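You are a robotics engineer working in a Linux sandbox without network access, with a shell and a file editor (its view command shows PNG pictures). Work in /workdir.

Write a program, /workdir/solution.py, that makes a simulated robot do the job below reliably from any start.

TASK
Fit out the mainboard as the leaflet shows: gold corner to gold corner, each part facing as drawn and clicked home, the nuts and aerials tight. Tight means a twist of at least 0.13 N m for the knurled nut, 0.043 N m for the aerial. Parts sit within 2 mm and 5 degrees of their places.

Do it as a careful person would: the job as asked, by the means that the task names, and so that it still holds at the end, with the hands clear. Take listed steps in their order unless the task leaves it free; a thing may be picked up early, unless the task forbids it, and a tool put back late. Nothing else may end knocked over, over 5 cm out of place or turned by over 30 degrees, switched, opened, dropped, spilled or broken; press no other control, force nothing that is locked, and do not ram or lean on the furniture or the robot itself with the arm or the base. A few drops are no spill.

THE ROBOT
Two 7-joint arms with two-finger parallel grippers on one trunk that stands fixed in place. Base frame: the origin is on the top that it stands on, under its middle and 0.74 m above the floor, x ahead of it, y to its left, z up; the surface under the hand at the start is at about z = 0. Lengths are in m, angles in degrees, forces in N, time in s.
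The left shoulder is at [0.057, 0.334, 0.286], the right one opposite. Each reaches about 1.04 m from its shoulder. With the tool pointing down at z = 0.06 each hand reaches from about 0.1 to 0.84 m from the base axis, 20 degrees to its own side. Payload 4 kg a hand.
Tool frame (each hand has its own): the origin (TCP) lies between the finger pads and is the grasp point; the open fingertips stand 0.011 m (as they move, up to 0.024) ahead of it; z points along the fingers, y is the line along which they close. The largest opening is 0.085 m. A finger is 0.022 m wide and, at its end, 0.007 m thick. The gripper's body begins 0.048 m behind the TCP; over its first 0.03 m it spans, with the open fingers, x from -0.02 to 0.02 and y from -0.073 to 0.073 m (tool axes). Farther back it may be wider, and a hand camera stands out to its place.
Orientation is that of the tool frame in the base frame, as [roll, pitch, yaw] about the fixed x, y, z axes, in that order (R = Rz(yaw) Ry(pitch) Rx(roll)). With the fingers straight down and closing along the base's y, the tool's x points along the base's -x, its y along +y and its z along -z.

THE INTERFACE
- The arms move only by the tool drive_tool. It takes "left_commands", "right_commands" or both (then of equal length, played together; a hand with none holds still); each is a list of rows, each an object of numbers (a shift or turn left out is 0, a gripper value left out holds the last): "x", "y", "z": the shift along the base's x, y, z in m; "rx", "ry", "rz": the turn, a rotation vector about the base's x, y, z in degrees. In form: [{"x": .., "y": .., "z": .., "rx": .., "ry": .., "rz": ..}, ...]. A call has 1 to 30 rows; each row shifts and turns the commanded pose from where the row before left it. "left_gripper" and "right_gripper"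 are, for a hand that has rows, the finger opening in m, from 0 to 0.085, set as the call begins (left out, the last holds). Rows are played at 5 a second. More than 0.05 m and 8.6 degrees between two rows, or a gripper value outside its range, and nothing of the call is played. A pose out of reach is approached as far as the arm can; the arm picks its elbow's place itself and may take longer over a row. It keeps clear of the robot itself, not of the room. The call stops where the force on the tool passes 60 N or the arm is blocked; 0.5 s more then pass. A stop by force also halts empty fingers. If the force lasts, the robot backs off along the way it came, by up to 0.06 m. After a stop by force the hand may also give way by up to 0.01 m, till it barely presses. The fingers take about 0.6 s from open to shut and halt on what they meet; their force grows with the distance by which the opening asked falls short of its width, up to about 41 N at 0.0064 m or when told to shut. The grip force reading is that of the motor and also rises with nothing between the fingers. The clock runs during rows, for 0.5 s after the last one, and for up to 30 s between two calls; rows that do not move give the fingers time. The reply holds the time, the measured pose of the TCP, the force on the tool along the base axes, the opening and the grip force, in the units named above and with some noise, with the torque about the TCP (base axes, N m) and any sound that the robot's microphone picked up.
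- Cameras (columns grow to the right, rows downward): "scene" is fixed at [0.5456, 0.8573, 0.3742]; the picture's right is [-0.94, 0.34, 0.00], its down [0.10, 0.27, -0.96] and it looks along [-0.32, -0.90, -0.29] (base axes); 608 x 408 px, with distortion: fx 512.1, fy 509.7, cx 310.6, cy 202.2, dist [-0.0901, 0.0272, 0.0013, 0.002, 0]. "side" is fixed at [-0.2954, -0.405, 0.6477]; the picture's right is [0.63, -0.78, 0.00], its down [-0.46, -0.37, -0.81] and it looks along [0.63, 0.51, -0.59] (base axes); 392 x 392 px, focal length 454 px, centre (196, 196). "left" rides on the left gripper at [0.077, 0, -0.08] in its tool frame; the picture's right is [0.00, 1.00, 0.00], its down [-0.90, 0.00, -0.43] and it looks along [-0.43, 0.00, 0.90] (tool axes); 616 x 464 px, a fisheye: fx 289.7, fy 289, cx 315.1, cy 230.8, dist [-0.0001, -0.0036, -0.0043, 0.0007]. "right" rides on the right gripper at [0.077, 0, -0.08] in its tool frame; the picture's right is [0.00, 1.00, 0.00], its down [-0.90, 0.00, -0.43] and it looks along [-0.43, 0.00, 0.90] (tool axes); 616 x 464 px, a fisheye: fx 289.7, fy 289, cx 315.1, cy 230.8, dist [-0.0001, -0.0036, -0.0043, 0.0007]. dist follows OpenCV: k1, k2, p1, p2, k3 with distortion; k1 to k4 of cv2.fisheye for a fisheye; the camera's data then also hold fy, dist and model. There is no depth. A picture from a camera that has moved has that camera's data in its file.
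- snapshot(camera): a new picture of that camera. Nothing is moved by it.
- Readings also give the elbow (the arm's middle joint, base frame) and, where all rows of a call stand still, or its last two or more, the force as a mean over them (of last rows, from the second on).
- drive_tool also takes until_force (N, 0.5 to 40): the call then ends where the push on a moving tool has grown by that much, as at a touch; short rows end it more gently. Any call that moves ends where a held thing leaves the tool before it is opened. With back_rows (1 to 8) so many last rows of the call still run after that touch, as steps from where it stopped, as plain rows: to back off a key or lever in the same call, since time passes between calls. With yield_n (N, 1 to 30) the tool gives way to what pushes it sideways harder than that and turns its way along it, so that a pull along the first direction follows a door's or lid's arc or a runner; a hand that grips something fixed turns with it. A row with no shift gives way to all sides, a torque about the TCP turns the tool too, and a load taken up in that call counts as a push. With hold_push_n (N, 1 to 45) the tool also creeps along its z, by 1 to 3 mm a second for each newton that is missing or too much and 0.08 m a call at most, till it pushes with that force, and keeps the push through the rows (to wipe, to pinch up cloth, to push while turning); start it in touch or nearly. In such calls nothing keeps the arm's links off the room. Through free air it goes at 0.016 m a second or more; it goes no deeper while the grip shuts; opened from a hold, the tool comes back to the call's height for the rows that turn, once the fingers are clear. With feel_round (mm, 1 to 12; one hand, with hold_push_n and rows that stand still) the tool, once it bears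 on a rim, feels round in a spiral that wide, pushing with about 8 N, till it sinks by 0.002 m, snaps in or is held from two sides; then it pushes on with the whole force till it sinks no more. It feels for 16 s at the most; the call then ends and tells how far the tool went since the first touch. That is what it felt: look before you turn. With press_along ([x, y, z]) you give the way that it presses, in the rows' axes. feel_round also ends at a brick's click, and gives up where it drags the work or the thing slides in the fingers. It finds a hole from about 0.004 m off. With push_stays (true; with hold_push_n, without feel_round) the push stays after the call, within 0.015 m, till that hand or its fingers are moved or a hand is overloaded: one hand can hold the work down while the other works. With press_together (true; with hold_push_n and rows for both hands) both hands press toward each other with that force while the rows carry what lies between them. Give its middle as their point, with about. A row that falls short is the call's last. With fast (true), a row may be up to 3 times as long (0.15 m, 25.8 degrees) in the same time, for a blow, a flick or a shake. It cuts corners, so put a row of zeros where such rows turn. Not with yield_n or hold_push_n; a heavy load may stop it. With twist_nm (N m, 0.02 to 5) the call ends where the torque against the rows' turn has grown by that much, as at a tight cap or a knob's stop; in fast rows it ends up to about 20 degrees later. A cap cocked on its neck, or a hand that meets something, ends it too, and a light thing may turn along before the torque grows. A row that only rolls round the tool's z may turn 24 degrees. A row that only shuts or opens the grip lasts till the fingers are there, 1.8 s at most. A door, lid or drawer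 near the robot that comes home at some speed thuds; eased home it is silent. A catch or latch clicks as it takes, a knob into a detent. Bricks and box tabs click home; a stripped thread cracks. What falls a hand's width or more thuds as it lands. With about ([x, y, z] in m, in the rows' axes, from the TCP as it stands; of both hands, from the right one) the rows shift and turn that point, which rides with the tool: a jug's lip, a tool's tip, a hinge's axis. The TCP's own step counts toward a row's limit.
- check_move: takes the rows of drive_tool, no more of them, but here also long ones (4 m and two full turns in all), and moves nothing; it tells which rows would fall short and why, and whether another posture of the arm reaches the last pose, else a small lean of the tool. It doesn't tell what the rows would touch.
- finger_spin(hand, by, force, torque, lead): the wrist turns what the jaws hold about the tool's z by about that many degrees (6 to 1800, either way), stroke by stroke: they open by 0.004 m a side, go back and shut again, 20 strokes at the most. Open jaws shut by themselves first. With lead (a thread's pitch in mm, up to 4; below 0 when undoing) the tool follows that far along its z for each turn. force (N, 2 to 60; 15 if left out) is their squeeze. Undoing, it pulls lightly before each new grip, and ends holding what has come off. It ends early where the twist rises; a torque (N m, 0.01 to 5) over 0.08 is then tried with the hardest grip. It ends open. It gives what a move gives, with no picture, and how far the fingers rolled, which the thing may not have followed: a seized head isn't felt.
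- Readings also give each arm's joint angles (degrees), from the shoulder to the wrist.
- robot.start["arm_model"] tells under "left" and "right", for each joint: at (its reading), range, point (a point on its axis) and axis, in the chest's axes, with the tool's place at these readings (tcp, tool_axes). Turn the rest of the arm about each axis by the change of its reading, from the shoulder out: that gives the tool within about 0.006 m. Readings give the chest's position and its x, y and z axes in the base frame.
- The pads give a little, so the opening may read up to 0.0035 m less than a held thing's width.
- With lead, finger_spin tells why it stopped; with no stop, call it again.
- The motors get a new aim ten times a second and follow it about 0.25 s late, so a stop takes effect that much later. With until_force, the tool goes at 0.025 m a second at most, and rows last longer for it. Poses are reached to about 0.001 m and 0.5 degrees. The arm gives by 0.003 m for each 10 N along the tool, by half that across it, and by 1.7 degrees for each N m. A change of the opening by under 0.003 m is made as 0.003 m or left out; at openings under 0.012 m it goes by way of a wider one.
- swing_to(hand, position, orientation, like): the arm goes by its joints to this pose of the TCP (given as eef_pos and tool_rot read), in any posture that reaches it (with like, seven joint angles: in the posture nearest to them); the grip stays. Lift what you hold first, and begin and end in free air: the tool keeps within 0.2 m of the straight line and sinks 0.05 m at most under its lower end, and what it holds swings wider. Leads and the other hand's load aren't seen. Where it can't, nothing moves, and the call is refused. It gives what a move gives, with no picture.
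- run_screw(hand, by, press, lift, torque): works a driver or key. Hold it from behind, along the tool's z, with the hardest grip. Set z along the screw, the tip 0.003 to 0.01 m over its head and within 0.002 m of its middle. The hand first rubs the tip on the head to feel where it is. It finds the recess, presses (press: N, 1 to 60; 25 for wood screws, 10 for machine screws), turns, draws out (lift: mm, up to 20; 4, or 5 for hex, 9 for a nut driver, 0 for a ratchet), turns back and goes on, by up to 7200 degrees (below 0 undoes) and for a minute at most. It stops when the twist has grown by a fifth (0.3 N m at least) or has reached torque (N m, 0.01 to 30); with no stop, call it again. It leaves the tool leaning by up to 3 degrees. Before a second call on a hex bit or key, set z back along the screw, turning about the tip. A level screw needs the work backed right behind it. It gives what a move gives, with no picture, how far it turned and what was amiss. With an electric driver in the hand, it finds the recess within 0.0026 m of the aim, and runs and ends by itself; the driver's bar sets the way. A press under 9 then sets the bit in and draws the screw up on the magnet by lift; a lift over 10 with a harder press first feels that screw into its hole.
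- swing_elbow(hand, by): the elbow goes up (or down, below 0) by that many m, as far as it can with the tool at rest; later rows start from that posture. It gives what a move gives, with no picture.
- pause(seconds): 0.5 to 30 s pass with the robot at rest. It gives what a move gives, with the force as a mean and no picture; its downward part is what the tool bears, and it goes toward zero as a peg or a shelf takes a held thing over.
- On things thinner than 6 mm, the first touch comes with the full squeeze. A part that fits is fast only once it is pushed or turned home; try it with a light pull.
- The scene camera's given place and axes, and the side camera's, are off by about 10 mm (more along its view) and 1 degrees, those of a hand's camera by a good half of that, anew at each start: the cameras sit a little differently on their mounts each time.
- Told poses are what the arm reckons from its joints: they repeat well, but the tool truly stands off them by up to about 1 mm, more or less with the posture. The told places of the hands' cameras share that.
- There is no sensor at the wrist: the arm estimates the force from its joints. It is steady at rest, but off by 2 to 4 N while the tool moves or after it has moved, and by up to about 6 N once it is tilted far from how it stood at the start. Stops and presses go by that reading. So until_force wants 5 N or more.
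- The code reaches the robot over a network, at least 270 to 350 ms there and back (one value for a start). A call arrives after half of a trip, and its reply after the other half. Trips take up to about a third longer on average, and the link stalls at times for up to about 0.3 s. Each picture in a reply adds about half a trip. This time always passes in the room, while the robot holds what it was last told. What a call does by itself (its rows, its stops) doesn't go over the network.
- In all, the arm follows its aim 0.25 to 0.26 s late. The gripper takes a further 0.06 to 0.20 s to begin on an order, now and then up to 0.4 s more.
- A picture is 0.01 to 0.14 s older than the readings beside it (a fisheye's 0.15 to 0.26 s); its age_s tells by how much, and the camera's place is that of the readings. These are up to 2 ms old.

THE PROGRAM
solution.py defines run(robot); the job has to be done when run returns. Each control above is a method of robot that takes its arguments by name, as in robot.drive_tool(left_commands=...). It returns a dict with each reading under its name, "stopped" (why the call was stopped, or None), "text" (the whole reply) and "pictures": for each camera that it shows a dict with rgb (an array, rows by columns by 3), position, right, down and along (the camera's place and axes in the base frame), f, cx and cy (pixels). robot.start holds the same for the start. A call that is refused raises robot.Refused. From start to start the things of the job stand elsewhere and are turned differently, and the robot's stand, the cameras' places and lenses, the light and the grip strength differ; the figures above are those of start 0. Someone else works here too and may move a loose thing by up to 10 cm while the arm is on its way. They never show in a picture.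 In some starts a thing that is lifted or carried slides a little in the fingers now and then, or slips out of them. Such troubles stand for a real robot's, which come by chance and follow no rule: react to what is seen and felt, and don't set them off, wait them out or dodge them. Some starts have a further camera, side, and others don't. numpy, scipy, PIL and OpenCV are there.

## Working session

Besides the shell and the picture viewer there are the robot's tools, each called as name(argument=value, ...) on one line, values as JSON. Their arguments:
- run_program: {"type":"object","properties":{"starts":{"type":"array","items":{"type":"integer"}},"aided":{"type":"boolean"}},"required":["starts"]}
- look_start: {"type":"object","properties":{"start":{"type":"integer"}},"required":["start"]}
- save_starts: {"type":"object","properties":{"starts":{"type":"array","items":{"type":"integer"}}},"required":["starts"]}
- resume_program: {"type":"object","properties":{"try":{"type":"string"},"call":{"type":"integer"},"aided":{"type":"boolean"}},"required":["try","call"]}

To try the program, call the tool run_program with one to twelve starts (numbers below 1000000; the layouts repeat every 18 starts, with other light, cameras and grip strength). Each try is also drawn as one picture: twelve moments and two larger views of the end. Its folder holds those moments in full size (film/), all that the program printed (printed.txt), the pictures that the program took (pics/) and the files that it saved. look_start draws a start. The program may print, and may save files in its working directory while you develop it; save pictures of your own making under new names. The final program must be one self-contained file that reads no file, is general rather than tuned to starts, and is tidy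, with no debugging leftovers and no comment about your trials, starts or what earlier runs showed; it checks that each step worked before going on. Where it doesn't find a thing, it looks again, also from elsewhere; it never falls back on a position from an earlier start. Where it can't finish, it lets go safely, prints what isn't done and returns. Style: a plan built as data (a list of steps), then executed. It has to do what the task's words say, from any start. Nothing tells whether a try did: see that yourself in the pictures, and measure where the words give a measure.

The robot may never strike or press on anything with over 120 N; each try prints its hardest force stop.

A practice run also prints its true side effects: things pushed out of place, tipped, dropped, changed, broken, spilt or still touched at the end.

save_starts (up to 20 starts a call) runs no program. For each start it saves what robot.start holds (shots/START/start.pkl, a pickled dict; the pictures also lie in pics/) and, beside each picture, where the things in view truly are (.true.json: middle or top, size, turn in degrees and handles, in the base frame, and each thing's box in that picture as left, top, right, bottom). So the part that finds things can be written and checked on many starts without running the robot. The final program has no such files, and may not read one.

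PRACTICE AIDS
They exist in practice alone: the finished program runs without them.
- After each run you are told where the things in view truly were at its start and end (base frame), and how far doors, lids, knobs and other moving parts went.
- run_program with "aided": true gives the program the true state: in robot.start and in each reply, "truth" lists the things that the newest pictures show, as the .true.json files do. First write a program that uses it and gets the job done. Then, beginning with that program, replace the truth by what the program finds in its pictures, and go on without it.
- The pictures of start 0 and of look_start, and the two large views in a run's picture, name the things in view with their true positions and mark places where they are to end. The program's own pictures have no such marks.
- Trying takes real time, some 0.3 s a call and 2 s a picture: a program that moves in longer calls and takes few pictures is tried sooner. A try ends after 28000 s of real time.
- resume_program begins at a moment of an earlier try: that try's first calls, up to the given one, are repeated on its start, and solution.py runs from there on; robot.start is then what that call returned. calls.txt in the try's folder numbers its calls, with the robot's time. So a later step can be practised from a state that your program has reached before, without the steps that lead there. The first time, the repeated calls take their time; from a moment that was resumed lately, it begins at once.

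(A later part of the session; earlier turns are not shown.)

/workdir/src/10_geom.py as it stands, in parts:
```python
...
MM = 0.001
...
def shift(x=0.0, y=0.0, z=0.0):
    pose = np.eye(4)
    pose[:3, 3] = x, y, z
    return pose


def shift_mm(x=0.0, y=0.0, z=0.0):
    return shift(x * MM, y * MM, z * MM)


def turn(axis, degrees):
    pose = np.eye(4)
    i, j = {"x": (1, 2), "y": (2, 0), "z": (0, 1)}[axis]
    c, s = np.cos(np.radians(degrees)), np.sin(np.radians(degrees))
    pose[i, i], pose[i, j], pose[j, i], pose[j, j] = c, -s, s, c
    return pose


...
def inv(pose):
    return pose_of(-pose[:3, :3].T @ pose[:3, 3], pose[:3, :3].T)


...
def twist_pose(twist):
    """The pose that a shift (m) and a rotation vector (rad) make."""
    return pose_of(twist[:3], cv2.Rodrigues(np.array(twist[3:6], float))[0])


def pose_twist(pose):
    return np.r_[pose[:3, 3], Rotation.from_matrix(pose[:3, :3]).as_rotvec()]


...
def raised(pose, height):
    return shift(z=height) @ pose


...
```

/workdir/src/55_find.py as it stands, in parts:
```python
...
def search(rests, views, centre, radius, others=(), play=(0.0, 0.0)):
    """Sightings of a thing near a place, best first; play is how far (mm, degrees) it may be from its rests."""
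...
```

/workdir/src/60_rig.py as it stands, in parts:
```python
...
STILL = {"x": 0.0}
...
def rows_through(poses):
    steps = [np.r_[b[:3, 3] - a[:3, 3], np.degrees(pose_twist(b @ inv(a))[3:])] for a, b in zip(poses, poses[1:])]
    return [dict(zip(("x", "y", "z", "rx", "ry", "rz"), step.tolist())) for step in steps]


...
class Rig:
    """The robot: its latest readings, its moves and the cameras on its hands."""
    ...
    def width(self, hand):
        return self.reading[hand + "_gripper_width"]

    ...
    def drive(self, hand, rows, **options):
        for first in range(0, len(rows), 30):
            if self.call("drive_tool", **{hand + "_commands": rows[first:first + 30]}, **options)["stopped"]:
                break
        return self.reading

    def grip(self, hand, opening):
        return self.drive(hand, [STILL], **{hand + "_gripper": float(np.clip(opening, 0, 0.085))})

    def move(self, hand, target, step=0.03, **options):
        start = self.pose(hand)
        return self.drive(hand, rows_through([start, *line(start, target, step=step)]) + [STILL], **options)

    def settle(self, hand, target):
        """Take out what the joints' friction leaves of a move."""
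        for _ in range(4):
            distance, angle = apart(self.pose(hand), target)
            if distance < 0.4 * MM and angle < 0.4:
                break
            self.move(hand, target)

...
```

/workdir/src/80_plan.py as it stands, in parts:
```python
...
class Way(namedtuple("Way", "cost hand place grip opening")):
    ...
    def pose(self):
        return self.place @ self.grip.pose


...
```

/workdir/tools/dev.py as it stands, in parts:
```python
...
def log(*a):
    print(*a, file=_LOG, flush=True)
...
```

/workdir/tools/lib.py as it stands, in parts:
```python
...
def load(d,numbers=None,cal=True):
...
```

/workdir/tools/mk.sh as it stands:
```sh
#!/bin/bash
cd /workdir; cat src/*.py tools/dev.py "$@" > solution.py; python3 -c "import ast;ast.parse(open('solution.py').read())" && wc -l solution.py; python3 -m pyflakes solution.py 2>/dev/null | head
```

```bash
cd /workdir && for d in runs/02[234]_*; do echo "$d: $(grep -v '^    \|^  look' $d/log.txt | sed -n '/STEP.*processor/,/STEP.*heat/p' | grep 'GAP\|FIT home\|TROUB' | cut -c1-140 | tr '\n' ' ')"; done; echo; for d in runs/024_*; do echo "$d: $(grep 'GAP\|STEP' $d/log.txt | sed 's/STEP Step(kind=.\(...\).*/|\1/; s/GAP //' | tr '\n' ' ')"; done; grep -h feel_round runs/024*/log.txt | cut -c1-420 | sed 's/q\[[^]]*\]//' | head -20
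```

```text
runs/022_start21: GAP -1.4 FIT home [ 0.06  0.06  0.41 -0.61  0.28 -0.5 ] processor v45 s0.68 o0.53 c0.88 at [320.   2.  26.] err [ 0.2 -0.9  1.4] yaw -0 tilt 1/0 
runs/022_start22: GAP -0.6 FIT home [-0.02 -0.44 -0.95 -0.68  3.63 -0.2 ] processor v45 s0.71 o0.56 c0.90 at [293.  57.  25.] err [-0.4 -0.1  0. ] yaw 0 tilt 4/0 
runs/022_start8: GAP -0.6 FIT home [ 0.49  0.32 -0.07  0.17  1.39  0.06] processor v49 s0.71 o0.57 c0.88 at [337.  58.  26.] err [ 1.  -0.8  1. ] yaw 0 tilt 1/0 
runs/023_start18: GAP -0.9 FIT home [-0.02 -0.5   1.03  0.23  0.34 -0.03] processor v47 s0.70 o0.58 c0.84 at [212. 106.  26.] err [-0.4  1.1  1.2] yaw -0 tilt 0/0 
runs/023_start21: GAP -1.2 FIT home [ 0.11 -0.3   0.32  0.2  -0.28 -0.27] processor v47 s0.70 o0.55 c0.88 at [320.   2.  26.] err [-0.2 -1.1  1.2] yaw -0 tilt 0/0 
runs/023_start22: GAP 0.3 FIT home [-0.23  0.19  0.71 -0.23 -0.49 -1.  ] processor v49 s0.71 o0.56 c0.91 at [293.  57.  27.] err [ 0.2 -2.   0.7] yaw -1 tilt 1/4 
runs/023_start8: GAP -0.3 FIT home [-0.22 -0.32  0.95 -0.88 -1.3  -0.26] processor v47 s0.66 o0.52 c0.84 at [336.  59.  27.] err [0.2 1.  1.8] yaw -0 tilt 1/0 
runs/024_start18: GAP -0.7 FIT home [-0.07 -0.32  1.3   0.22  0.68 -0.03] processor v53 s0.72 o0.62 c0.83 at [212. 106.  27.] err [-0.9  0.   1.6] yaw -0 tilt 1/0 
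runs/024_start19: GAP -0.8 FIT home [-0.23  0.32 -0.06 -0.29  0.61  0.58] processor v45 s0.69 o0.54 c0.87 at [190. -74.  25.] err [-0.1  0.9  0.4] yaw 1 tilt 1/0 
runs/024_start20: GAP -0.1 FIT home [-0.16 -0.28  0.63  0.37  0.51 -0.18] processor v45 s0.72 o0.60 c0.86 at [328. 108.  26.] err [-0.2 -0.4  1.4] yaw 0 tilt 1/0 
runs/024_start21: GAP -0.8 FIT home [-0.2  -0.35  0.83 -0.66 -2.04 -0.18] processor v47 s0.70 o0.57 c0.85 at [320.   2.  27.] err [-0.3  0.3  1.9] yaw -0 tilt 2/0 
runs/024_start22: GAP -0.7 FIT home [ 0.59  0.2  -0.32 -0.06 -1.07 -0.75] processor v51 s0.69 o0.54 c0.88 at [293.  56.  26.] err [ 0.4 -0.8  0.8] yaw -0 tilt 1/0 
runs/024_start8: GAP -0.8 FIT home [ 0.53  0.34 -0.78  0.06 -0.06 -0.1 ] processor v47 s0.67 o0.52 c0.87 at [337.  58.  25.] err [ 0.8 -1.   0.1] yaw -0 tilt 0/0 

runs/024_start18: |pro -0.7 |hea -0.2 |knu 4.5 3.3 2.0 2.1 2.1 |knu 4.1 3.8 1.6 -0.2 -0.2 |fan 1.1 0.8 1.0 1.1 -0.3 |mem 1.2 -0.5 |mem 0.1 -1.0 |pow 7.6 -0.3 |gra -0.3 -1.6 |dri 0.6 -1.5 |boo 3.7 3.7 -2.6 |aer 2.7 1.2 1.7 1.5 |aer 
runs/024_start19: |pro -0.8 |hea -0.7 |knu 10.0 5.2 4.8 3.7 2.7 2.6 |knu 4.3 3.2 1.8 1.3 1.3 |fan 5.2 1.5 -0.1 |mem 0.5 -0.8 |mem -0.0 -1.6 |pow 
runs/024_start20: |pro -0.1 |hea -0.3 |knu 4.2 2.3 0.9 0.5 0.5 |knu 4.3 2.9 0.2 -1.0 -1.0 |fan 1.1 0.1 |mem 1.0 -0.4 |mem -0.2 -1.6 |pow 5.3 -1.3 |gra 0.9 -1.1 |dri -0.1 -1.0 |boo 2.5 -3.5 |aer 0.8 -0.6 -1.4 -1.3 |aer 7.0 1.3 -0.0 -0.3 -0.5 
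runs/024_start21: |pro -0.8 |hea -0.1 |knu 4.9 3.6 1.4 0.9 0.9 |knu 4.4 2.2 1.8 1.9 1.9 |fan 0.2 -1.1 |mem 0.5 -0.6 |mem 0.0 -1.7 |pow 10.1 7.2 3.9 |gra 0.3 -0.8 |dri 0.4 -0.9 |boo 3.2 -2.1 |aer 6.5 0.8 -1.0 -1.5 -1.6 |aer 0.9 0.2 0.0 -0.2 
runs/024_start22: |pro -0.7 |hea 0.4 |knu 4.0 2.1 0.0 -0.1 -0.2 |knu 3.1 1.1 -0.8 -0.8 -0.9 |fan 1.3 0.2 |mem -0.1 -5.5 |mem -0.2 -3.5 |pow 8.2 4.9 1.5 |gra 0.6 -1.6 |dri -0.4 -3.2 |boo -1.4 -2.9 |aer 1.3 -0.6 -0.8 -1.0 |aer 0.7 -0.9 -1.5 -1.4 
runs/024_start8: |pro -0.8 |hea 0.4 |knu 5.0 4.2 1.6 0.8 0.7 |knu 3.7 2.3 0.5 -0.3 -0.3 |fan 1.9 0.5 |mem 0.8 -0.1 |mem 0.3 -1.2 |pow 8.0 0.9 |gra 0.6 -0.6 |dri 0.6 -0.7 |boo -0.6 -1.7 |aer 1.5 -1.2 -1.7 -2.0 |aer 2.0 0.3 -0.5 -0.8 
    1487 drive r n5 {'hold_push_n': 27, 'press_along': [0, 0, -1], 'feel_round': 4} p[214.  105.7  84.8]  Fz9.3 w49.9 the right tool went since the first touch: [0.0002, -0.001, 0.0002]
    1937 drive l n5 {'hold_push_n': 30, 'press_along': [0, 0, -1], 'feel_round': 4} p[140.8 -63.5  70. ]  Fz3.7 w16.8 the left tool went since the first touch: [0.0023, 0.0017, -0.0061]|heard: snap|stopped in row 5 (left hand): it sank and bears again, or is held from two sides; the commanded pose is now the measured one
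    816 drive l n5 {'hold_push_n': 10, 'press_along': [0, 0, -1], 'feel_round': 4} p[ 208.3 -131.4   80.6]  Fz0.9 w19.6 the left tool went since the first touch: [-0.0005, -0.0006, -0.005]|stopped in row 5 (left hand): it sank and bears again, or is held from two sides; the commanded pose is now the measured one
    1462 drive r n5 {'hold_push_n': 22, 'press_along': [0, 0, -1], 'feel_round': 4} p[191.  -75.1  84.2]  Fz1.1 w49.9 the right tool went since the first touch: [0.0009, -0.0006, 0.0002]|stopped in row 5 (right hand): it sank and bears again, or is held from two sides; the commanded pose is now the measured one
    1958 drive l n5 {'hold_push_n': 10, 'press_along': [0, 0, -1], 'feel_round': 4} p[378.7 155.9 106.6]  Fz3.7 w12.0 the left tool went since the first touch: [0.0025, 0.0004, -0.0058]|stopped in row 5 (left hand): it sank and bears again, or is held from two sides; the commanded pose is now the measured one
    1669 drive r n5 {'hold_push_n': 30, 'press_along': [0, 0, -1], 'feel_round': 4} p[ 339.3 -122.1   68.7]  Fz7.8 w9.9 the right tool went since the first touch: [0.0015, 0.0005, -0.0029]
    1928 drive l n5 {'hold_push_n': 10, 'press_along': [0, 0, -1], 'feel_round': 4} p[292.1  55.3 105.3]  Fz0.3 w11.9 the left tool went since the first touch: [0.0004, 0.0021, -0.0057]|stopped in row 5 (left hand): it sank and bears again, or is held from two sides; the commanded pose is now the measured one
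    1588 drive r n5 {'hold_push_n': 30, 'press_along': [0, 0, -1], 'feel_round': 4} p[309.3 -68.2  67.8]  Fz8.6 w9.9 the right tool went since the first touch: [-0.0002, -0.0002, -0.0031]
```

```bash
cd /workdir && cat tools/mkexp.sh; sed -n '/STEP.*processor/,/STEP.*heat/p' runs/023_start22/log.txt | tail -22 | cut -c1-190; grep -n "" runs/023_start22/calls.txt | sed -n '1,2p'; sed -n '/STEP.*heat/,/STEP.*knurl/p' runs/023_start22/log.txt | grep 'GAP\|home' | cut -c1-170; python3 - <<'EOF'
import pickle
for n in (49,50,51,52,53,54,67,73):
    r=pickle.load(open(f'/workdir/runs/023_start22/v{n:03d}.pkl','rb'))
    print(n,[(t['name'][:4],t['centre'],t['tilt'],t['foot_top_z']) for t in r['truth'] if t['name'] in('processor','heat sink')])
EOF
```

```text
#!/bin/bash
cat /workdir/src/10_geom.py /workdir/src/20_kin.py /workdir/tools/exp.py /workdir/tools/exp2.py "$1" > /workdir/solution.py
    647 drive r n3 {'until_force': 8} p[468.5 -81.2  43. ] q[30 42 -3 99  3 39 56] Fz0.8 w51.2 
    648 drive r n1 {'right_gripper': 0.032} p[468.7 -81.2  43.1] q[30 42 -3 99  3 39 56] Fz3.3 w34.7 
    650 drive r n6  p[468.6 -81.3  72.7] q[29 39 -3 98  3 43 56] Fz-2.5 w34.7 
    654 drive r n12  p[291.7  57.8  90. ] q[ 55  35  -6 103   5  42  25] Fz1.0 w34.7 
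  look 47 right
FIT held [0.6  0.59 0.24 0.14 0.14 0.16 0.6 ] d[-0.31 -0.01  0.02 -0.01 -0.01  0.05] processor v47 s0.60 o0.47 c0.76 at [292.  57.  68.] err [ 0.2 -1.  -0.2] yaw 0 tilt 0/0
BOARD v47 s0.56 [ 0.46  0.62 -0.04 -0.05 -0.03  0.1 ]
    657 drive r n2  p[293.1  56.9  63.1] q[ 55  38  -6 103   6  39  25] Fz0.3 w34.7 
    658 drive r n2  p[293.2  56.9  62.9] q[ 55  38  -6 103   6  39  25] Fz0.3 w34.7 
  look 48 right
FIT held [0.54 0.57 0.24 0.19 0.19 0.2  0.4 ] d[-0.23 -0.    0.61  0.    0.14  0.02] processor v48 s0.54 o0.37 c0.79 at [293.  56.  40.] err [ 0.1 -0.8 -0. ] yaw -0 tilt 0/0
BOARD v48 s0.54 [-0.4  -0.24  0.58 -0.01 -0.01 -0.1 ]
    661 drive r n2  p[293.4  57.5  55.6] q[ 55  39  -6 104   6  37  24] Fz1.1 w34.7 
    662 drive r n2  p[292.9  57.8  55.6] q[ 55  39  -6 103   6  38  24] Fz-0.1 w34.7 
    664 drive r n6 {'until_force': 6} p[294.   58.7  49.6] q[ 55  40  -6 104   6  37  24] Fz0.1 w34.7 stopped in row 6 (right hand): UF
GAP 0.3
    666 drive r n1 {'right_gripper': 0.045000000000000005} p[294.   58.7  49.5] q[ 55  40  -6 104   6  37  24] Fz-0.2 w45.3 
    668 drive r n5  p[293.9  59.7  99.9] q[ 54  34  -7 101   6  45  25] Fz-1.0 w45.3 
  look 49 right
BOARD v49 s0.57 [ 0.35  0.08 -0.37  0.01 -0.    0.13]
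FIT home [-0.23  0.19  0.71 -0.23 -0.49 -1.  ] processor v49 s0.71 o0.56 c0.91 at [293.  57.  27.] err [ 0.2 -2.   0.7] yaw -1 tilt 1/4
STEP Step(kind='heat sink', seat=(-62, 16, 28), action='lay', amount=8)
1:1 7.6 s swing_to
2:2 8.6 s drive_tool
GAP -0.4
FIT home [-0.53 -0.05  0.37  0.39  0.27  0.09] heat sink v53 s0.57 o0.43 c0.74 at [293.  57.  48.] err [-0.2 -0.6  1. ] yaw 1 tilt 1/0
49 [('proc', [0.293, 0.059, 0.026], 4, [0.022, 0.03]), ('heat', [0.284, -0.242, 0.019], 0, [0.0, 0.038])]
50 [('proc', [0.293, 0.059, 0.026], 4, [0.022, 0.03]), ('heat', [0.284, -0.242, 0.019], 0, [0.0, 0.038])]
51 [('proc', [0.293, 0.059, 0.026], 4, [0.022, 0.03]), ('heat', [0.293, 0.056, 0.098], 0, [0.079, 0.118])]
52 [('proc', [0.293, 0.059, 0.026], 4, [0.022, 0.03]), ('heat', [0.293, 0.057, 0.071], 0, [0.052, 0.09])]
53 [('proc', [0.293, 0.057, 0.025], 0, [0.022, 0.028]), ('heat', [0.293, 0.058, 0.047], 0, [0.028, 0.066])]
54 [('proc', [0.293, 0.057, 0.025], 0, [0.022, 0.028]), ('heat', [0.293, 0.058, 0.047], 0, [0.028, 0.066])]
67 [('proc', [0.293, 0.057, 0.025], 0, [0.022, 0.028]), ('heat', [0.293, 0.058, 0.047], 0, [0.028, 0.066])]
73 [('proc', [0.293, 0.057, 0.025], 0, [0.022, 0.028]), ('heat', [0.293, 0.058, 0.047], 0, [0.028, 0.066])]
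```

```bash
cd /workdir && cat > tmp/t2.py <<'EOF'
import re,glob,numpy as np
np.set_printoptions(precision=2,suppress=True,linewidth=190)
for uf in (8,6):
    D=[]
    for f in glob.glob('runs/024_*/log.txt'):
        L=[l for l in open(f) if l.startswith('    ')]
        for a,b in zip(L,L[1:]):
            if f"'until_force': {uf}" in b:
                pa,pb=[np.array(re.search(r' p\[([^]]*)\]',x).group(1).split(),float) for x in (a,b)]
                d=pb-pa
                if np.hypot(*d[:2])<4 and d[2]<-4:
                    s=np.array([0.057,0.334 if ' l ' in b[:22] else -0.334]); r=pa[:2]/1000-s; r/=np.linalg.norm(r)
                    D.append((d[:2]@r,d[0]*-r[1]+d[1]*r[0]))
    D=np.array(D); print(uf,len(D),D.mean(0),D.std(0),np.percentile(np.hypot(*D.T),[50,80,95,100]))
EOF
python3 tmp/t2.py; grep -n "until_force\|'right_gripper': 0.032\|'left_gripper': 0.032" runs/024_start8/log.txt | head -3 | cut -c1-150; grep -n " 6[0-9][0-9]\.[0-9] s" runs/024_start8/calls.txt | tr '\n' ';' | cut -c1-1500; sed -n '/STEP.*processor/,/STEP.*heat/p' runs/024_start8/log.txt | tail -14 | cut -c1-150
```

```text
8 56 [ 0.01 -0.22] [0.63 0.59] [0.72 1.12 1.47 2.24]
6 70 [0.05 0.01] [0.51 0.54] [0.52 0.91 1.25 2.02]
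207:    638 drive r n3 {'until_force': 8} p[469.  -82.2  42.4] q[29 42 -3 99  3 39 56] Fz0.8 w51.2 
212:    644 drive r n1 {'right_gripper': 0.032} p[469.  -82.   42.8] q[29 42 -3 99  3 39 56] Fz0.6 w34.7 
229:    666 drive r n6 {'until_force': 6} p[336.4  58.6  48.2] q[52 42 -5 98  6 41 27] Fz3.5 w34.7 
263:263 606.6 s swing_to;264:264 607.1 s check_move;265:265 609.4 s drive_tool;266:266 610.8 s pause;267:267 611.1 s snapshot;268:268 614.1 s drive_tool;269:269 620.1 s swing_to;270:270 623.9 s swing_to;271:271 624.4 s check_move;272:272 625.8 s drive_tool;273:273 628.2 s drive_tool;274:274 629.6 s pause;275:275 629.9 s snapshot;276:276 631.5 s drive_tool;277:277 632.8 s drive_tool;278:278 634.0 s drive_tool;279:279 635.3 s drive_tool;280:280 637.6 s drive_tool;281:281 638.9 s drive_tool;282:282 640.2 s drive_tool;283:283 641.4 s drive_tool;284:284 642.7 s drive_tool;285:285 644.2 s drive_tool;286:286 646.4 s drive_tool;287:287 646.8 s check_move;288:288 650.1 s drive_tool;289:289 651.5 s pause;290:290 651.9 s snapshot;291:291 653.5 s drive_tool;292:292 654.7 s drive_tool;293:293 656.1 s drive_tool;294:294 657.4 s drive_tool;295:295 658.7 s pause;296:296 659.1 s snapshot;297:297 660.7 s drive_tool;298:298 662.0 s drive_tool;299:299 663.2 s drive_tool;300:300 664.5 s drive_tool;301:301 666.5 s drive_tool;302:302 668.2 s drive_tool;303:303 670.1 s drive_tool;304:304 671.4 s pause;305:305 671.8 s snapshot;306:306 674.9 s drive_tool;307:307 679.6 s swing_to;308:308 680.0 s check_move;309:309 681.4 s drive_tool;310:310 683.9 s drive_tool;311:311 685.2 s pause;312:312 685.6 s snapshot;313:313 687.1 s drive_tool;314:314 688.4 s drive_tool;315:315 689.6 s drive_tool;316:316 690.9 s drive_tool;317:317 693.3 s drive_tool;318:318 695.3 s drive_tool;319:319 697.3 s drive_tool;320:320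 697
FIT held 0.57 [0.57 0.54 0.23 0.13 0.16 0.17 0.44] d[-0.39  0.09  0.23 -0.01  0.44 -0.02] processor v46 s0.57 o0.43 c0.75 at [337.  58.  40.] err [ 0.
BOARD v46 s0.55 [-0.43 -0.41  0.48 -0.02  0.04 -0.17]
    661 drive r n2  p[335.7  58.8  55.6] q[52 41 -5 98  6 42 28] Fz-0.8 w34.7 
    662 drive r n2  p[335.8  60.   55.5] q[52 41 -5 98  6 42 27] Fz-0.5 w34.7 
    663 drive r n2  p[336.6  58.8  55.4] q[52 42 -4 98  6 42 27] Fz-0.3 w34.7 
    664 drive r n2  p[335.5  58.7  55.2] q[51 41 -5 98  5 42 28] Fz-0.6 w34.7 
    666 drive r n6 {'until_force': 6} p[336.4  58.6  48.2] q[52 42 -5 98  6 41 27] Fz3.5 w34.7 
GAP -0.8
    668 drive r n1 {'right_gripper': 0.045000000000000005} p[336.3  58.4  48.2] q[52 42 -5 98  6 41 28] Fz-0.3 w45.2 
    670 drive r n5  p[336.5  60.5  96.4] q[52 38 -5 96  5 48 28] Fz0.2 w45.2 
  look 47 right
BOARD v47 s0.58 [ 0.32  0.02 -0.47 -0.03 -0.   -0.07]
FIT home [ 0.53  0.34 -0.78  0.06 -0.06 -0.1 ] processor v47 s0.67 o0.52 c0.87 at [337.  58.  25.] err [ 0.8 -1.   0.1] yaw -0 tilt 0/0
STEP Step(kind='heat sink', seat=(-62, 16, 28), action='lay', amount=8)
```

```bash
cd /workdir && cat > tmp/x1.py <<'EOF'

def run(robot):
    r=robot.start; rig=Rig.__new__(Rig); rig.robot=robot; rig.reading=r; h='right'
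    P0=raised(rig.pose(h),0.04); rng=np.random.default_rng(1)
    def err(T): return (rig.pose(h)[:3,3]-T[:3,3])*1000
    def dip(T,gain=1,up=0.005):
        s=rig.pose(h); E=s@twist_pose(gain*pose_twist(inv(s)@T))
        rig.drive(h,rows_through([s,raised(E,up),raised(E,up/2),E])+[STILL])
    def down(T): rig.drive(h,[{'z':-0.002}]*3+[STILL],until_force=6)
    for name in ('plain','half','dip','dip10'):
        out=[]
        for k in range(5):
            T=shift(*rng.uniform(-.012,.012,2),0)@P0
            rig.move(h,raised(T,0.008)); e=[]
            for i in range(4):
                if name=='plain' or i==0: rig.move(h,T)
                elif name=='half': s=rig.pose(h); rig.move(h,s@twist_pose(.5*pose_twist(inv(s)@T)))
                elif name=='dip': dip(T)
                else: dip(T,1,0.012)
                e.append(np.hypot(*err(T)[:2]))
            down(T); e.append(np.hypot(*err(T)[:2])); down(T); e.append(np.hypot(*err(T)[:2])); out.append(e)
        print(name,'\n',np.round(out,1))
    e=[]
    for i in range(6): rig.drive(h,[STILL]); e.append(rig.pose(h)[:3,3]*1000)
    print(np.round(e,1))
EOF
bash tools/mk.sh tmp/x1.py
```

```text
1839 solution.py
```

resume_program(try="024_start8", call=296)

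```text
start 8: the program ran to its end; ended at 873 s after 146 calls; force stops 0; side effects: pc processor is still touched; picture: runs/025_start8/film.png
truly, at the start (base frame, m): mainboard test stand middle [0.317, -0.003, 0.021], turned -93.0 degrees; processor middle [0.468, -0.081, 0.021], turned -90.0 degrees; heat sink middle [0.391, -0.252, 0.019], turned -5.0 degrees; memory module middle [0.293, 0.174, 0.023], turned -90.0 degrees; memory module middle [0.293, 0.216, 0.023], turned -90.0 degrees; graphics card middle [0.462, 0.023, 0.04], turned -90.0 degrees; power module middle [0.411, 0.343, 0.005], turned 158.0 degrees; solid-state drive middle [0.273, 0.26, 0.056], turned -90.0 degrees; boot stick middle [0.359, 0.258, 0.027], turned -90.0 degrees; small fan middle [0.121, -0.05, 0.008], turned -122.0 degrees; knurled nut middle [0.297, -0.18, 0.01], turned 60.0 degrees; aerial middle [0.443, 0.22, 0.041], turned -90.0 degrees; knurled nut middle [0.117, -0.172, 0.01], turned -152.0 degrees; aerial middle [0.418, 0.264, 0.041], turned -90.0 degrees; mainboard leaflet middle [0.615, -0.023, 0.133], turned -91.0 degrees; display module middle [0.426, 0.43, 0.007], turned -90.0 degrees
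truly, at the end (base frame, m): mainboard test stand middle [0.317, -0.003, 0.021], turned -93.0 degrees; processor middle [0.336, 0.048, 0.069], turned -93.0 degrees; heat sink middle [0.391, -0.252, 0.019], turned -5.0 degrees; memory module middle [0.293, 0.174, 0.023], turned -90.0 degrees; memory module middle [0.293, 0.216, 0.023], turned -90.0 degrees; graphics card middle [0.462, 0.023, 0.04], turned -90.0 degrees; power module middle [0.411, 0.343, 0.005], turned 158.0 degrees; solid-state drive middle [0.273, 0.26, 0.056], turned -90.0 degrees; boot stick middle [0.359, 0.258, 0.027], turned -90.0 degrees; small fan middle [0.121, -0.05, 0.008], turned -122.0 degrees; knurled nut middle [0.297, -0.18, 0.01], turned 60.0 degrees; aerial middle [0.443, 0.22, 0.041], turned -90.0 degrees; knurled nut middle [0.117, -0.172, 0.01], turned -152.0 degrees; aerial middle [0.418, 0.264, 0.041], turned -90.0 degrees; mainboard leaflet middle [0.615, -0.023, 0.133], turned -91.0 degrees; lid catch middle [0.236, 0.355, 0.009], turned -90.0 degrees
plain 
 [[0.6 0.6 0.6 0.4 0.3 1.1]
 [0.2 0.1 0.3 0.2 0.5 0.9]
 [0.5 0.5 0.3 0.6 0.7 0.1]
 [0.2 1.  0.6 0.4 0.9 0.8]
 [0.2 0.2 0.2 1.  0.5 0.7]]
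half 
 [[0.5 0.5 0.4 0.7 0.7 0.9]
 [1.  0.4 0.3 0.6 0.6 0.4]
 [0.6 0.6 0.3 0.3 0.4 0.6]
 [0.7 0.6 0.7 0.5 0.5 0.5]
 [0.4 0.3 0.3 0.3 0.5 0.2]]
dip 
 [[0.6 0.3 0.9 0.8 0.7 0.8]
 [0.2 0.3 1.1 1.  0.5 0.3]
 [0.2 0.4 0.  0.3 0.2 0.7]
 [0.3 1.1 0.7 0.1 0.2 0.8]
 [0.4 0.5 0.8 0.6 0.6 0.3]]
dip10 
 [[0.3 0.5 0.7 0.6 0.5 0.2]
 [0.7 0.2 0.4 1.  0.5 0.8]
 [1.1 0.4 0.5 0.9 0.7 0.6]
 [0.3 0.9 0.5 0.4 0.3 0.1]
 [0.8 0.7 0.2 0.2 0.5 0.2]]
[[335.8  47.7  91.4]
 [335.7  47.6  91.3]
 [335.8  47.7  91.3]
 [335.8  47.7  91.3]
 [335.7  47.7  91.3]
 [335.7  47.6  91.3]]
```

```bash
cd /workdir && cat > tmp/x1.py <<'EOF'

def run(robot):
    r=robot.start; rig=Rig.__new__(Rig); rig.robot=robot; rig.reading=r; h='right'
    P0=rig.pose(h); P0[:3,3]=np.array([336.3,58.6,55.5])*MM
    def st():
        t=[t for t in robot.snapshot(camera=h)['truth'] if t['name'] in('processor','mainboard test stand')]
        return ' '.join(f"{np.round(np.array(x['centre'])*1000).astype(int)} t{x['tilt']}" for x in t)
    def p(): return np.round((rig.pose(h)[:3,3]-P0[:3,3])*1000+[0,0,7.3],1)
    for dx,dy,yaw in ((0,0,0),(1.2,0,0),(0,1.2,0),(-1.2,0,0),(0,-1.2,0),(2,0,0),(0,2,0),(-2,-2,0),(0,-3,0),(3,0,0),(0,0,2),(0,0,-4),(1.5,1.5,2)):
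        T=shift_mm(dx,dy)@shift(*P0[:3,3])@turn('z',yaw)@shift(*-P0[:3,3])@P0
        rig.settle(h,T)
        rig.move(h,raised(T,-0.010),step=0.002,until_force=6); a=f"{p()} F{rig.reading[h+'_contact_force'][2]} {st()}"
        t=rig.drive(h,[STILL]*5,hold_push_n=10,press_along=[0,0,-1],feel_round=3)['text']
        t=' '.join(l for l in t.split('\n') if 'first touch' in l or 'stopped' in l).replace('the right tool went since the first touch:','').replace('; the commanded pose is now the measured one','').replace('stopped in row 5 (right hand):','')
        print((dx,dy,yaw),a,'->',p(),st(),t[:70])
        rig.move(h,raised(rig.pose(h),0.008),step=0.002)
EOF
bash tools/mk.sh tmp/x1.py
```

```text
1830 solution.py
```

resume_program(try="024_start8", call=296, aided=true)

```text
start 8: the program ran to its end; ended at 938 s after 114 calls; force stops 0; side effects: pc processor is still touched; picture: runs/026_start8/film.png
truly, at the start (base frame, m): mainboard test stand middle [0.317, -0.003, 0.021], turned -93.0 degrees; processor middle [0.468, -0.081, 0.021], turned -90.0 degrees; heat sink middle [0.391, -0.252, 0.019], turned -5.0 degrees; memory module middle [0.293, 0.174, 0.023], turned -90.0 degrees; memory module middle [0.293, 0.216, 0.023], turned -90.0 degrees; graphics card middle [0.462, 0.023, 0.04], turned -90.0 degrees; power module middle [0.411, 0.343, 0.005], turned 158.0 degrees; solid-state drive middle [0.273, 0.26, 0.056], turned -90.0 degrees; boot stick middle [0.359, 0.258, 0.027], turned -90.0 degrees; small fan middle [0.121, -0.05, 0.008], turned -122.0 degrees; knurled nut middle [0.297, -0.18, 0.01], turned 60.0 degrees; aerial middle [0.443, 0.22, 0.041], turned -90.0 degrees; knurled nut middle [0.117, -0.172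, 0.01], turned -152.0 degrees; aerial middle [0.418, 0.264, 0.041], turned -90.0 degrees; mainboard leaflet middle [0.615, -0.023, 0.133], turned -91.0 degrees; display module middle [0.426, 0.43, 0.007], turned -90.0 degrees
truly, at the end (base frame, m): mainboard test stand middle [0.317, -0.003, 0.021], turned -93.0 degrees; processor middle [0.335, 0.057, 0.034], turned -94.0 degrees; heat sink middle [0.391, -0.252, 0.019], turned -5.0 degrees; memory module middle [0.293, 0.174, 0.023], turned -90.0 degrees; memory module middle [0.293, 0.216, 0.023], turned -90.0 degrees; graphics card middle [0.462, 0.023, 0.04], turned -90.0 degrees; power module middle [0.411, 0.343, 0.005], turned 158.0 degrees; solid-state drive middle [0.273, 0.26, 0.056], turned -90.0 degrees; boot stick middle [0.359, 0.258, 0.027], turned -90.0 degrees; small fan middle [0.121, -0.05, 0.008], turned -122.0 degrees; knurled nut middle [0.297, -0.18, 0.01], turned 60.0 degrees; aerial middle [0.443, 0.22, 0.041], turned -90.0 degrees; knurled nut middle [0.117, -0.172, 0.01], turned -152.0 degrees; aerial middle [0.418, 0.264, 0.041], turned -90.0 degrees; mainboard leaflet middle [0.615, -0.023, 0.133], turned -91.0 degrees; lid catch middle [0.236, 0.355, 0.009], turned -90.0 degrees
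(0, 0, 0) [ 0.3 -0.1 -0.3] F3.2 [317  -3  21] t0 [337  59  26] t1 -> [-2.  -2.8  0.7] [317  -3  21] t0 [335  57  27] t1  [-0.0022, -0.0023, 0.0012]  it sank and bears again, or is held from 
(1.2, 0, 0) [0.7 0.  0.5] F-0.3 [317  -3  21] t0 [337  59  26] t1 -> [-2.9 -5.9  1. ] [317  -3  21] t0 [333  53  27] t0  [-0.0036, -0.0058, 0.001]
(0, 1.2, 0) [-0.1  0.5  0.8] F1.3 [317  -3  21] t0 [336  59  27] t1 -> [ 0.7 -0.6 -0.2] [317  -3  21] t0 [337  59  26] t0  [0.0005, -0.0003, -0.0001]
(-1.2, 0, 0) [-0.9  0.2  0.3] F1.4 [317  -3  21] t0 [335  59  27] t1 -> [5.9 4.1 0.9] [317  -3  21] t0 [342  63  27] t0  [0.0065, 0.004, 0.001]
(0, -1.2, 0) [ 0.4 -1.1 -0.2] F4.1 [317  -3  21] t0 [337  58  26] t0 -> [-1.5 -2.   0.1] [317  -3  21] t0 [335  58  27] t1  [-0.0016, -0.0008, 0.0006]  it sank and bears again, or is held from 
(2, 0, 0) [2.4 0.1 1.2] F1.7 [317  -3  21] t0 [338  59  27] t0 -> [ 0.5 -1.8 -0.1] [317  -3  21] t0 [337  58  26] t1  [-0.0021, -0.0022, -0.001]  it sank and bears again, or is held from 
(0, 2, 0) [0.3 2.3 1.3] F0.6 [317  -3  21] t0 [336  61  27] t1 -> [ 0.5 -1.4 -0. ] [317  -3  21] t0 [337  58  26] t1  [0.0003, -0.0037, -0.0011]  it sank and bears again, or is held from 
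(-2, -2, 0) [-2.4 -1.6  1. ] F-0.1 [317  -3  21] t0 [334  58  27] t0 -> [ 1.3 -1.1  0.2] [317  -3  21] t0 [337  58  27] t1  [0.0032, 0.0001, -0.0006]  it sank and bears again, or is held from t
(0, -3, 0) [ 0.1 -3.   1. ] F0.0 [317  -3  21] t0 [336  56  27] t1 -> [1.  0.  0.1] [317  -3  21] t0 [337  59  26] t1  [0.0004, 0.003, -0.0007]  it sank and bears again, or is held from tw
(3, 0, 0) [3.3 0.2 1. ] F4.6 [317  -3  21] t0 [340  60  27] t0 -> [ 0.8 -1.9 -0.2] [317  -3  21] t0 [337  58  26] t0  [-0.0024, -0.0022, -0.001]
(0, 0, 2) [ 0.3 -0.5 -0.1] F0.0 [317  -3  21] t0 [336  58  26] t1 -> [-8.2 -6.4  0.9] [317  -3  21] t0 [328  53  27] t0  [-0.0083, -0.0055, 0.0011]
(0, 0, -4) [0.2 0.2 1.1] F0.8 [317  -3  21] t0 [337  60  28] t1 -> [-8.4  1.1  1. ] [317  -3  21] t0 [328  60  27] t0  [-0.009, 0.0002, -0.0003]
(1.5, 1.5, 2) [0.4 1.5 1.3] F1.5 [317  -3  21] t0 [337  61  28] t1 -> [-1.2 -2.5  0.4] [317  -3  21] t0 [335  57  27] t1  [-0.0018, -0.004, -0.0006]  it sank and bears again, or is held from
```

```bash
cd /workdir && cat > tmp/x1.py <<'EOF'

def run(robot):
    r=robot.start; rig=Rig.__new__(Rig); rig.robot=robot; rig.reading=r; h='right'
    rig.settle(h,raised(rig.pose(h),0.0013)); print(rig.pose(h)[:3,3]*1000); rig.grip(h,0.032); print(rig.width(h))
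    rig.move(h,raised(rig.pose(h),0.1),step=0.01)
    P0=rig.pose(h); P0=turn('z',-3)@P0; P0[:3,3]=np.array([336.3,58.6,56.5])*MM
    rig.move(h,raised(P0,0.09)); rig.move(h,P0)
    def st():
        t=[t for t in robot.snapshot(camera=h)['truth'] if t['name'] in('processor',)]
        return ' '.join(f"{np.round(np.array(x['centre'])*1000).astype(int)} y{x['yaw']} t{x['tilt']}" for x in t)
    def p(): return np.round((rig.pose(h)[:3,3]-P0[:3,3])*1000+[0,0,7.3],1)
    print(st())
    for dx,dy,yaw in ((0,0,0),(0,0,0),(1.2,0,0),(0,1.2,0),(-1.2,0,0),(0,-1.2,0),(2,0,0),(0,2,0),(-2,-2,0),(0,-3,0),(3,0,0),(0,0,2),(0,0,-2),(1.5,1.5,2)):
        T=shift_mm(dx,dy)@shift(*P0[:3,3])@turn('z',yaw)@shift(*-P0[:3,3])@P0
        rig.settle(h,T)
        rig.move(h,raised(T,-0.012),step=0.002,until_force=6); a=f"{p()} F{rig.reading[h+'_contact_force'][2]} {st()}"
        rig.drive(h,[STILL]*8,hold_push_n=8,press_along=[0,0,-1]); a+=f" -> {p()} {st()}"
        rig.drive(h,[{'x':.0012},{'x':-.0024},{'x':.0012},{'y':.0012},{'y':-.0024},{'y':.0012},STILL],hold_push_n=5,press_along=[0,0,-1])
        print((dx,dy,yaw),a,'->',p(),st())
        rig.move(h,raised(rig.pose(h),0.008),step=0.002)
EOF
bash tools/mk.sh tmp/x1.py
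```

```text
1834 solution.py
```

resume_program(try="024_start8", call=284, aided=true)

```text
start 8: the program ran to its end; ended at 855 s after 147 calls; force stops 0; side effects: pc processor is still touched; picture: runs/027_start8/film.png
truly, at the start (base frame, m): mainboard test stand middle [0.317, -0.003, 0.021], turned -93.0 degrees; processor middle [0.468, -0.081, 0.021], turned -90.0 degrees; heat sink middle [0.391, -0.252, 0.019], turned -5.0 degrees; memory module middle [0.293, 0.174, 0.023], turned -90.0 degrees; memory module middle [0.293, 0.216, 0.023], turned -90.0 degrees; graphics card middle [0.462, 0.023, 0.04], turned -90.0 degrees; power module middle [0.411, 0.343, 0.005], turned 158.0 degrees; solid-state drive middle [0.273, 0.26, 0.056], turned -90.0 degrees; boot stick middle [0.359, 0.258, 0.027], turned -90.0 degrees; small fan middle [0.121, -0.05, 0.008], turned -122.0 degrees; knurled nut middle [0.297, -0.18, 0.01], turned 60.0 degrees; aerial middle [0.443, 0.22, 0.041], turned -90.0 degrees; knurled nut middle [0.117, -0.172, 0.01], turned -152.0 degrees; aerial middle [0.418, 0.264, 0.041], turned -90.0 degrees; mainboard leaflet middle [0.615, -0.023, 0.133], turned -91.0 degrees; display module middle [0.426, 0.43, 0.007], turned -90.0 degrees
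truly, at the end (base frame, m): mainboard test stand middle [0.317, -0.003, 0.021], turned -93.0 degrees; processor middle [0.337, 0.061, 0.032], turned -91.0 degrees; heat sink middle [0.391, -0.252, 0.019], turned -5.0 degrees; memory module middle [0.293, 0.174, 0.023], turned -90.0 degrees; memory module middle [0.293, 0.216, 0.023], turned -90.0 degrees; graphics card middle [0.462, 0.023, 0.04], turned -90.0 degrees; power module middle [0.411, 0.343, 0.005], turned 158.0 degrees; solid-state drive middle [0.273, 0.26, 0.056], turned -90.0 degrees; boot stick middle [0.359, 0.258, 0.027], turned -90.0 degrees; small fan middle [0.121, -0.05, 0.008], turned -122.0 degrees; knurled nut middle [0.297, -0.18, 0.01], turned 60.0 degrees; aerial middle [0.443, 0.22, 0.041], turned -90.0 degrees; knurled nut middle [0.117, -0.172, 0.01], turned -152.0 degrees; aerial middle [0.418, 0.264, 0.041], turned -90.0 degrees; mainboard leaflet middle [0.615, -0.023, 0.133], turned -91.0 degrees; lid catch middle [0.236, 0.355, 0.009], turned -90.0 degrees
[468.8 -81.9  43.8]
0.0347
[336  60  34] y-93.0 t0
(0, 0, 0) [ 0.4 -0.5 -0.1] F0.7 [336  59  26] y-93.0 t0 -> [ 0.3 -0.6 -1.2] [336  59  25] y-93.0 t0 -> [ 0.2 -0.5 -1.2] [336  59  25] y-93.0 t0
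(0, 0, 0) [ 0.3 -1.  -1.4] F0.5 [336  59  25] y-93.0 t0 -> [ 0.3 -0.9 -1.4] [336  59  25] y-93.0 t0 -> [ 0.3 -0.9 -1.4] [336  59  25] y-93.0 t0
(1.2, 0, 0) [ 1.  -0.2  0.1] F0.0 [337  59  26] y-93.0 t0 -> [ 0.7 -0.5 -0.4] [337  59  26] y-93.0 t0 -> [ 0.6 -0.7 -0.4] [337  59  26] y-93.0 t0
(0, 1.2, 0) [0.4 1.2 1.1] F-1.3 [336  61  27] y-93.0 t0 -> [ 0.3  1.6 -0.8] [337  61  26] y-93.0 t3 -> [ 0.4  1.7 -0.8] [337  61  26] y-93.0 t3
(-1.2, 0, 0) [-0.3  0.  -0.9] F-1.1 [336  60  26] y-93.0 t3 -> [-0.1  0.  -1.1] [336  59  26] y-93.0 t3 -> [ 0.1 -0.1 -1.1] [336  59  26] y-93.0 t3
(0, -1.2, 0) [ 0.7 -0.7 -1. ] F1.4 [337  59  26] y-93.0 t2 -> [ 0.7 -0.5 -1.2] [337  59  25] y-93.0 t2 -> [ 0.7 -0.4 -1.1] [337  59  26] y-93.0 t2
(2, 0, 0) [2.2 0.3 1.2] F0.9 [338  60  28] y-93.0 t3 -> [2.7 0.8 0.4] [339  60  27] y-93.0 t2 -> [2.9 0.7 0.5] [339  60  27] y-93.0 t2
(0, 2, 0) [-0.1  2.5  0.4] F-0.8 [336  62  27] y-93.0 t1 -> [ 0.5  2.8 -0.7] [337  63  26] y-93.0 t3 -> [ 0.4  3.  -0.6] [337  63  26] y-93.0 t3
(-2, -2, 0) [-2.8 -2.6  1. ] F0.8 [334  57  28] y-93.0 t3 -> [-2.1 -1.6 -0.2] [334  58  27] y-93.0 t1 -> [-1.9 -1.5 -0.1] [334  58  27] y-93.0 t1
(0, -3, 0) [ 0.3 -1.5 -1.4] F0.8 [336  58  26] y-93.0 t1 -> [ 0.3 -1.5 -1.5] [336  58  26] y-93.0 t1 -> [ 0.3 -1.5 -1.5] [336  58  26] y-93.0 t1
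(3, 0, 0) [3.8 0.  0.5] F0.5 [340  59  28] y-93.0 t1 -> [4.2 0.5 0.3] [340  60  27] y-93.0 t0 -> [4.2 0.4 0.4] [340  60  27] y-93.0 t0
(0, 0, 2) [-0.2 -1.2 -1.3] F1.4 [336  58  26] y-91.0 t0 -> [-0.2 -1.2 -1.4] [336  58  26] y-91.0 t0 -> [-0.2 -1.2 -1.4] [336  58  26] y-91.0 t0
(0, 0, -2) [-0.3 -1.  -1. ] F0.4 [336  59  26] y-95.0 t0 -> [-0.2 -1.  -1.2] [336  59  26] y-95.0 t0 -> [-0.2 -1.  -1.2] [336  59  26] y-95.0 t0
(1.5, 1.5, 2) [1.6 1.9 0.2] F0.5 [338  61  27] y-91.0 t0 -> [ 1.7  2.1 -0. ] [338  62  27] y-91.0 t0 -> [ 1.7  2.2 -0. ] [338  62  27] y-91.0 t0
```

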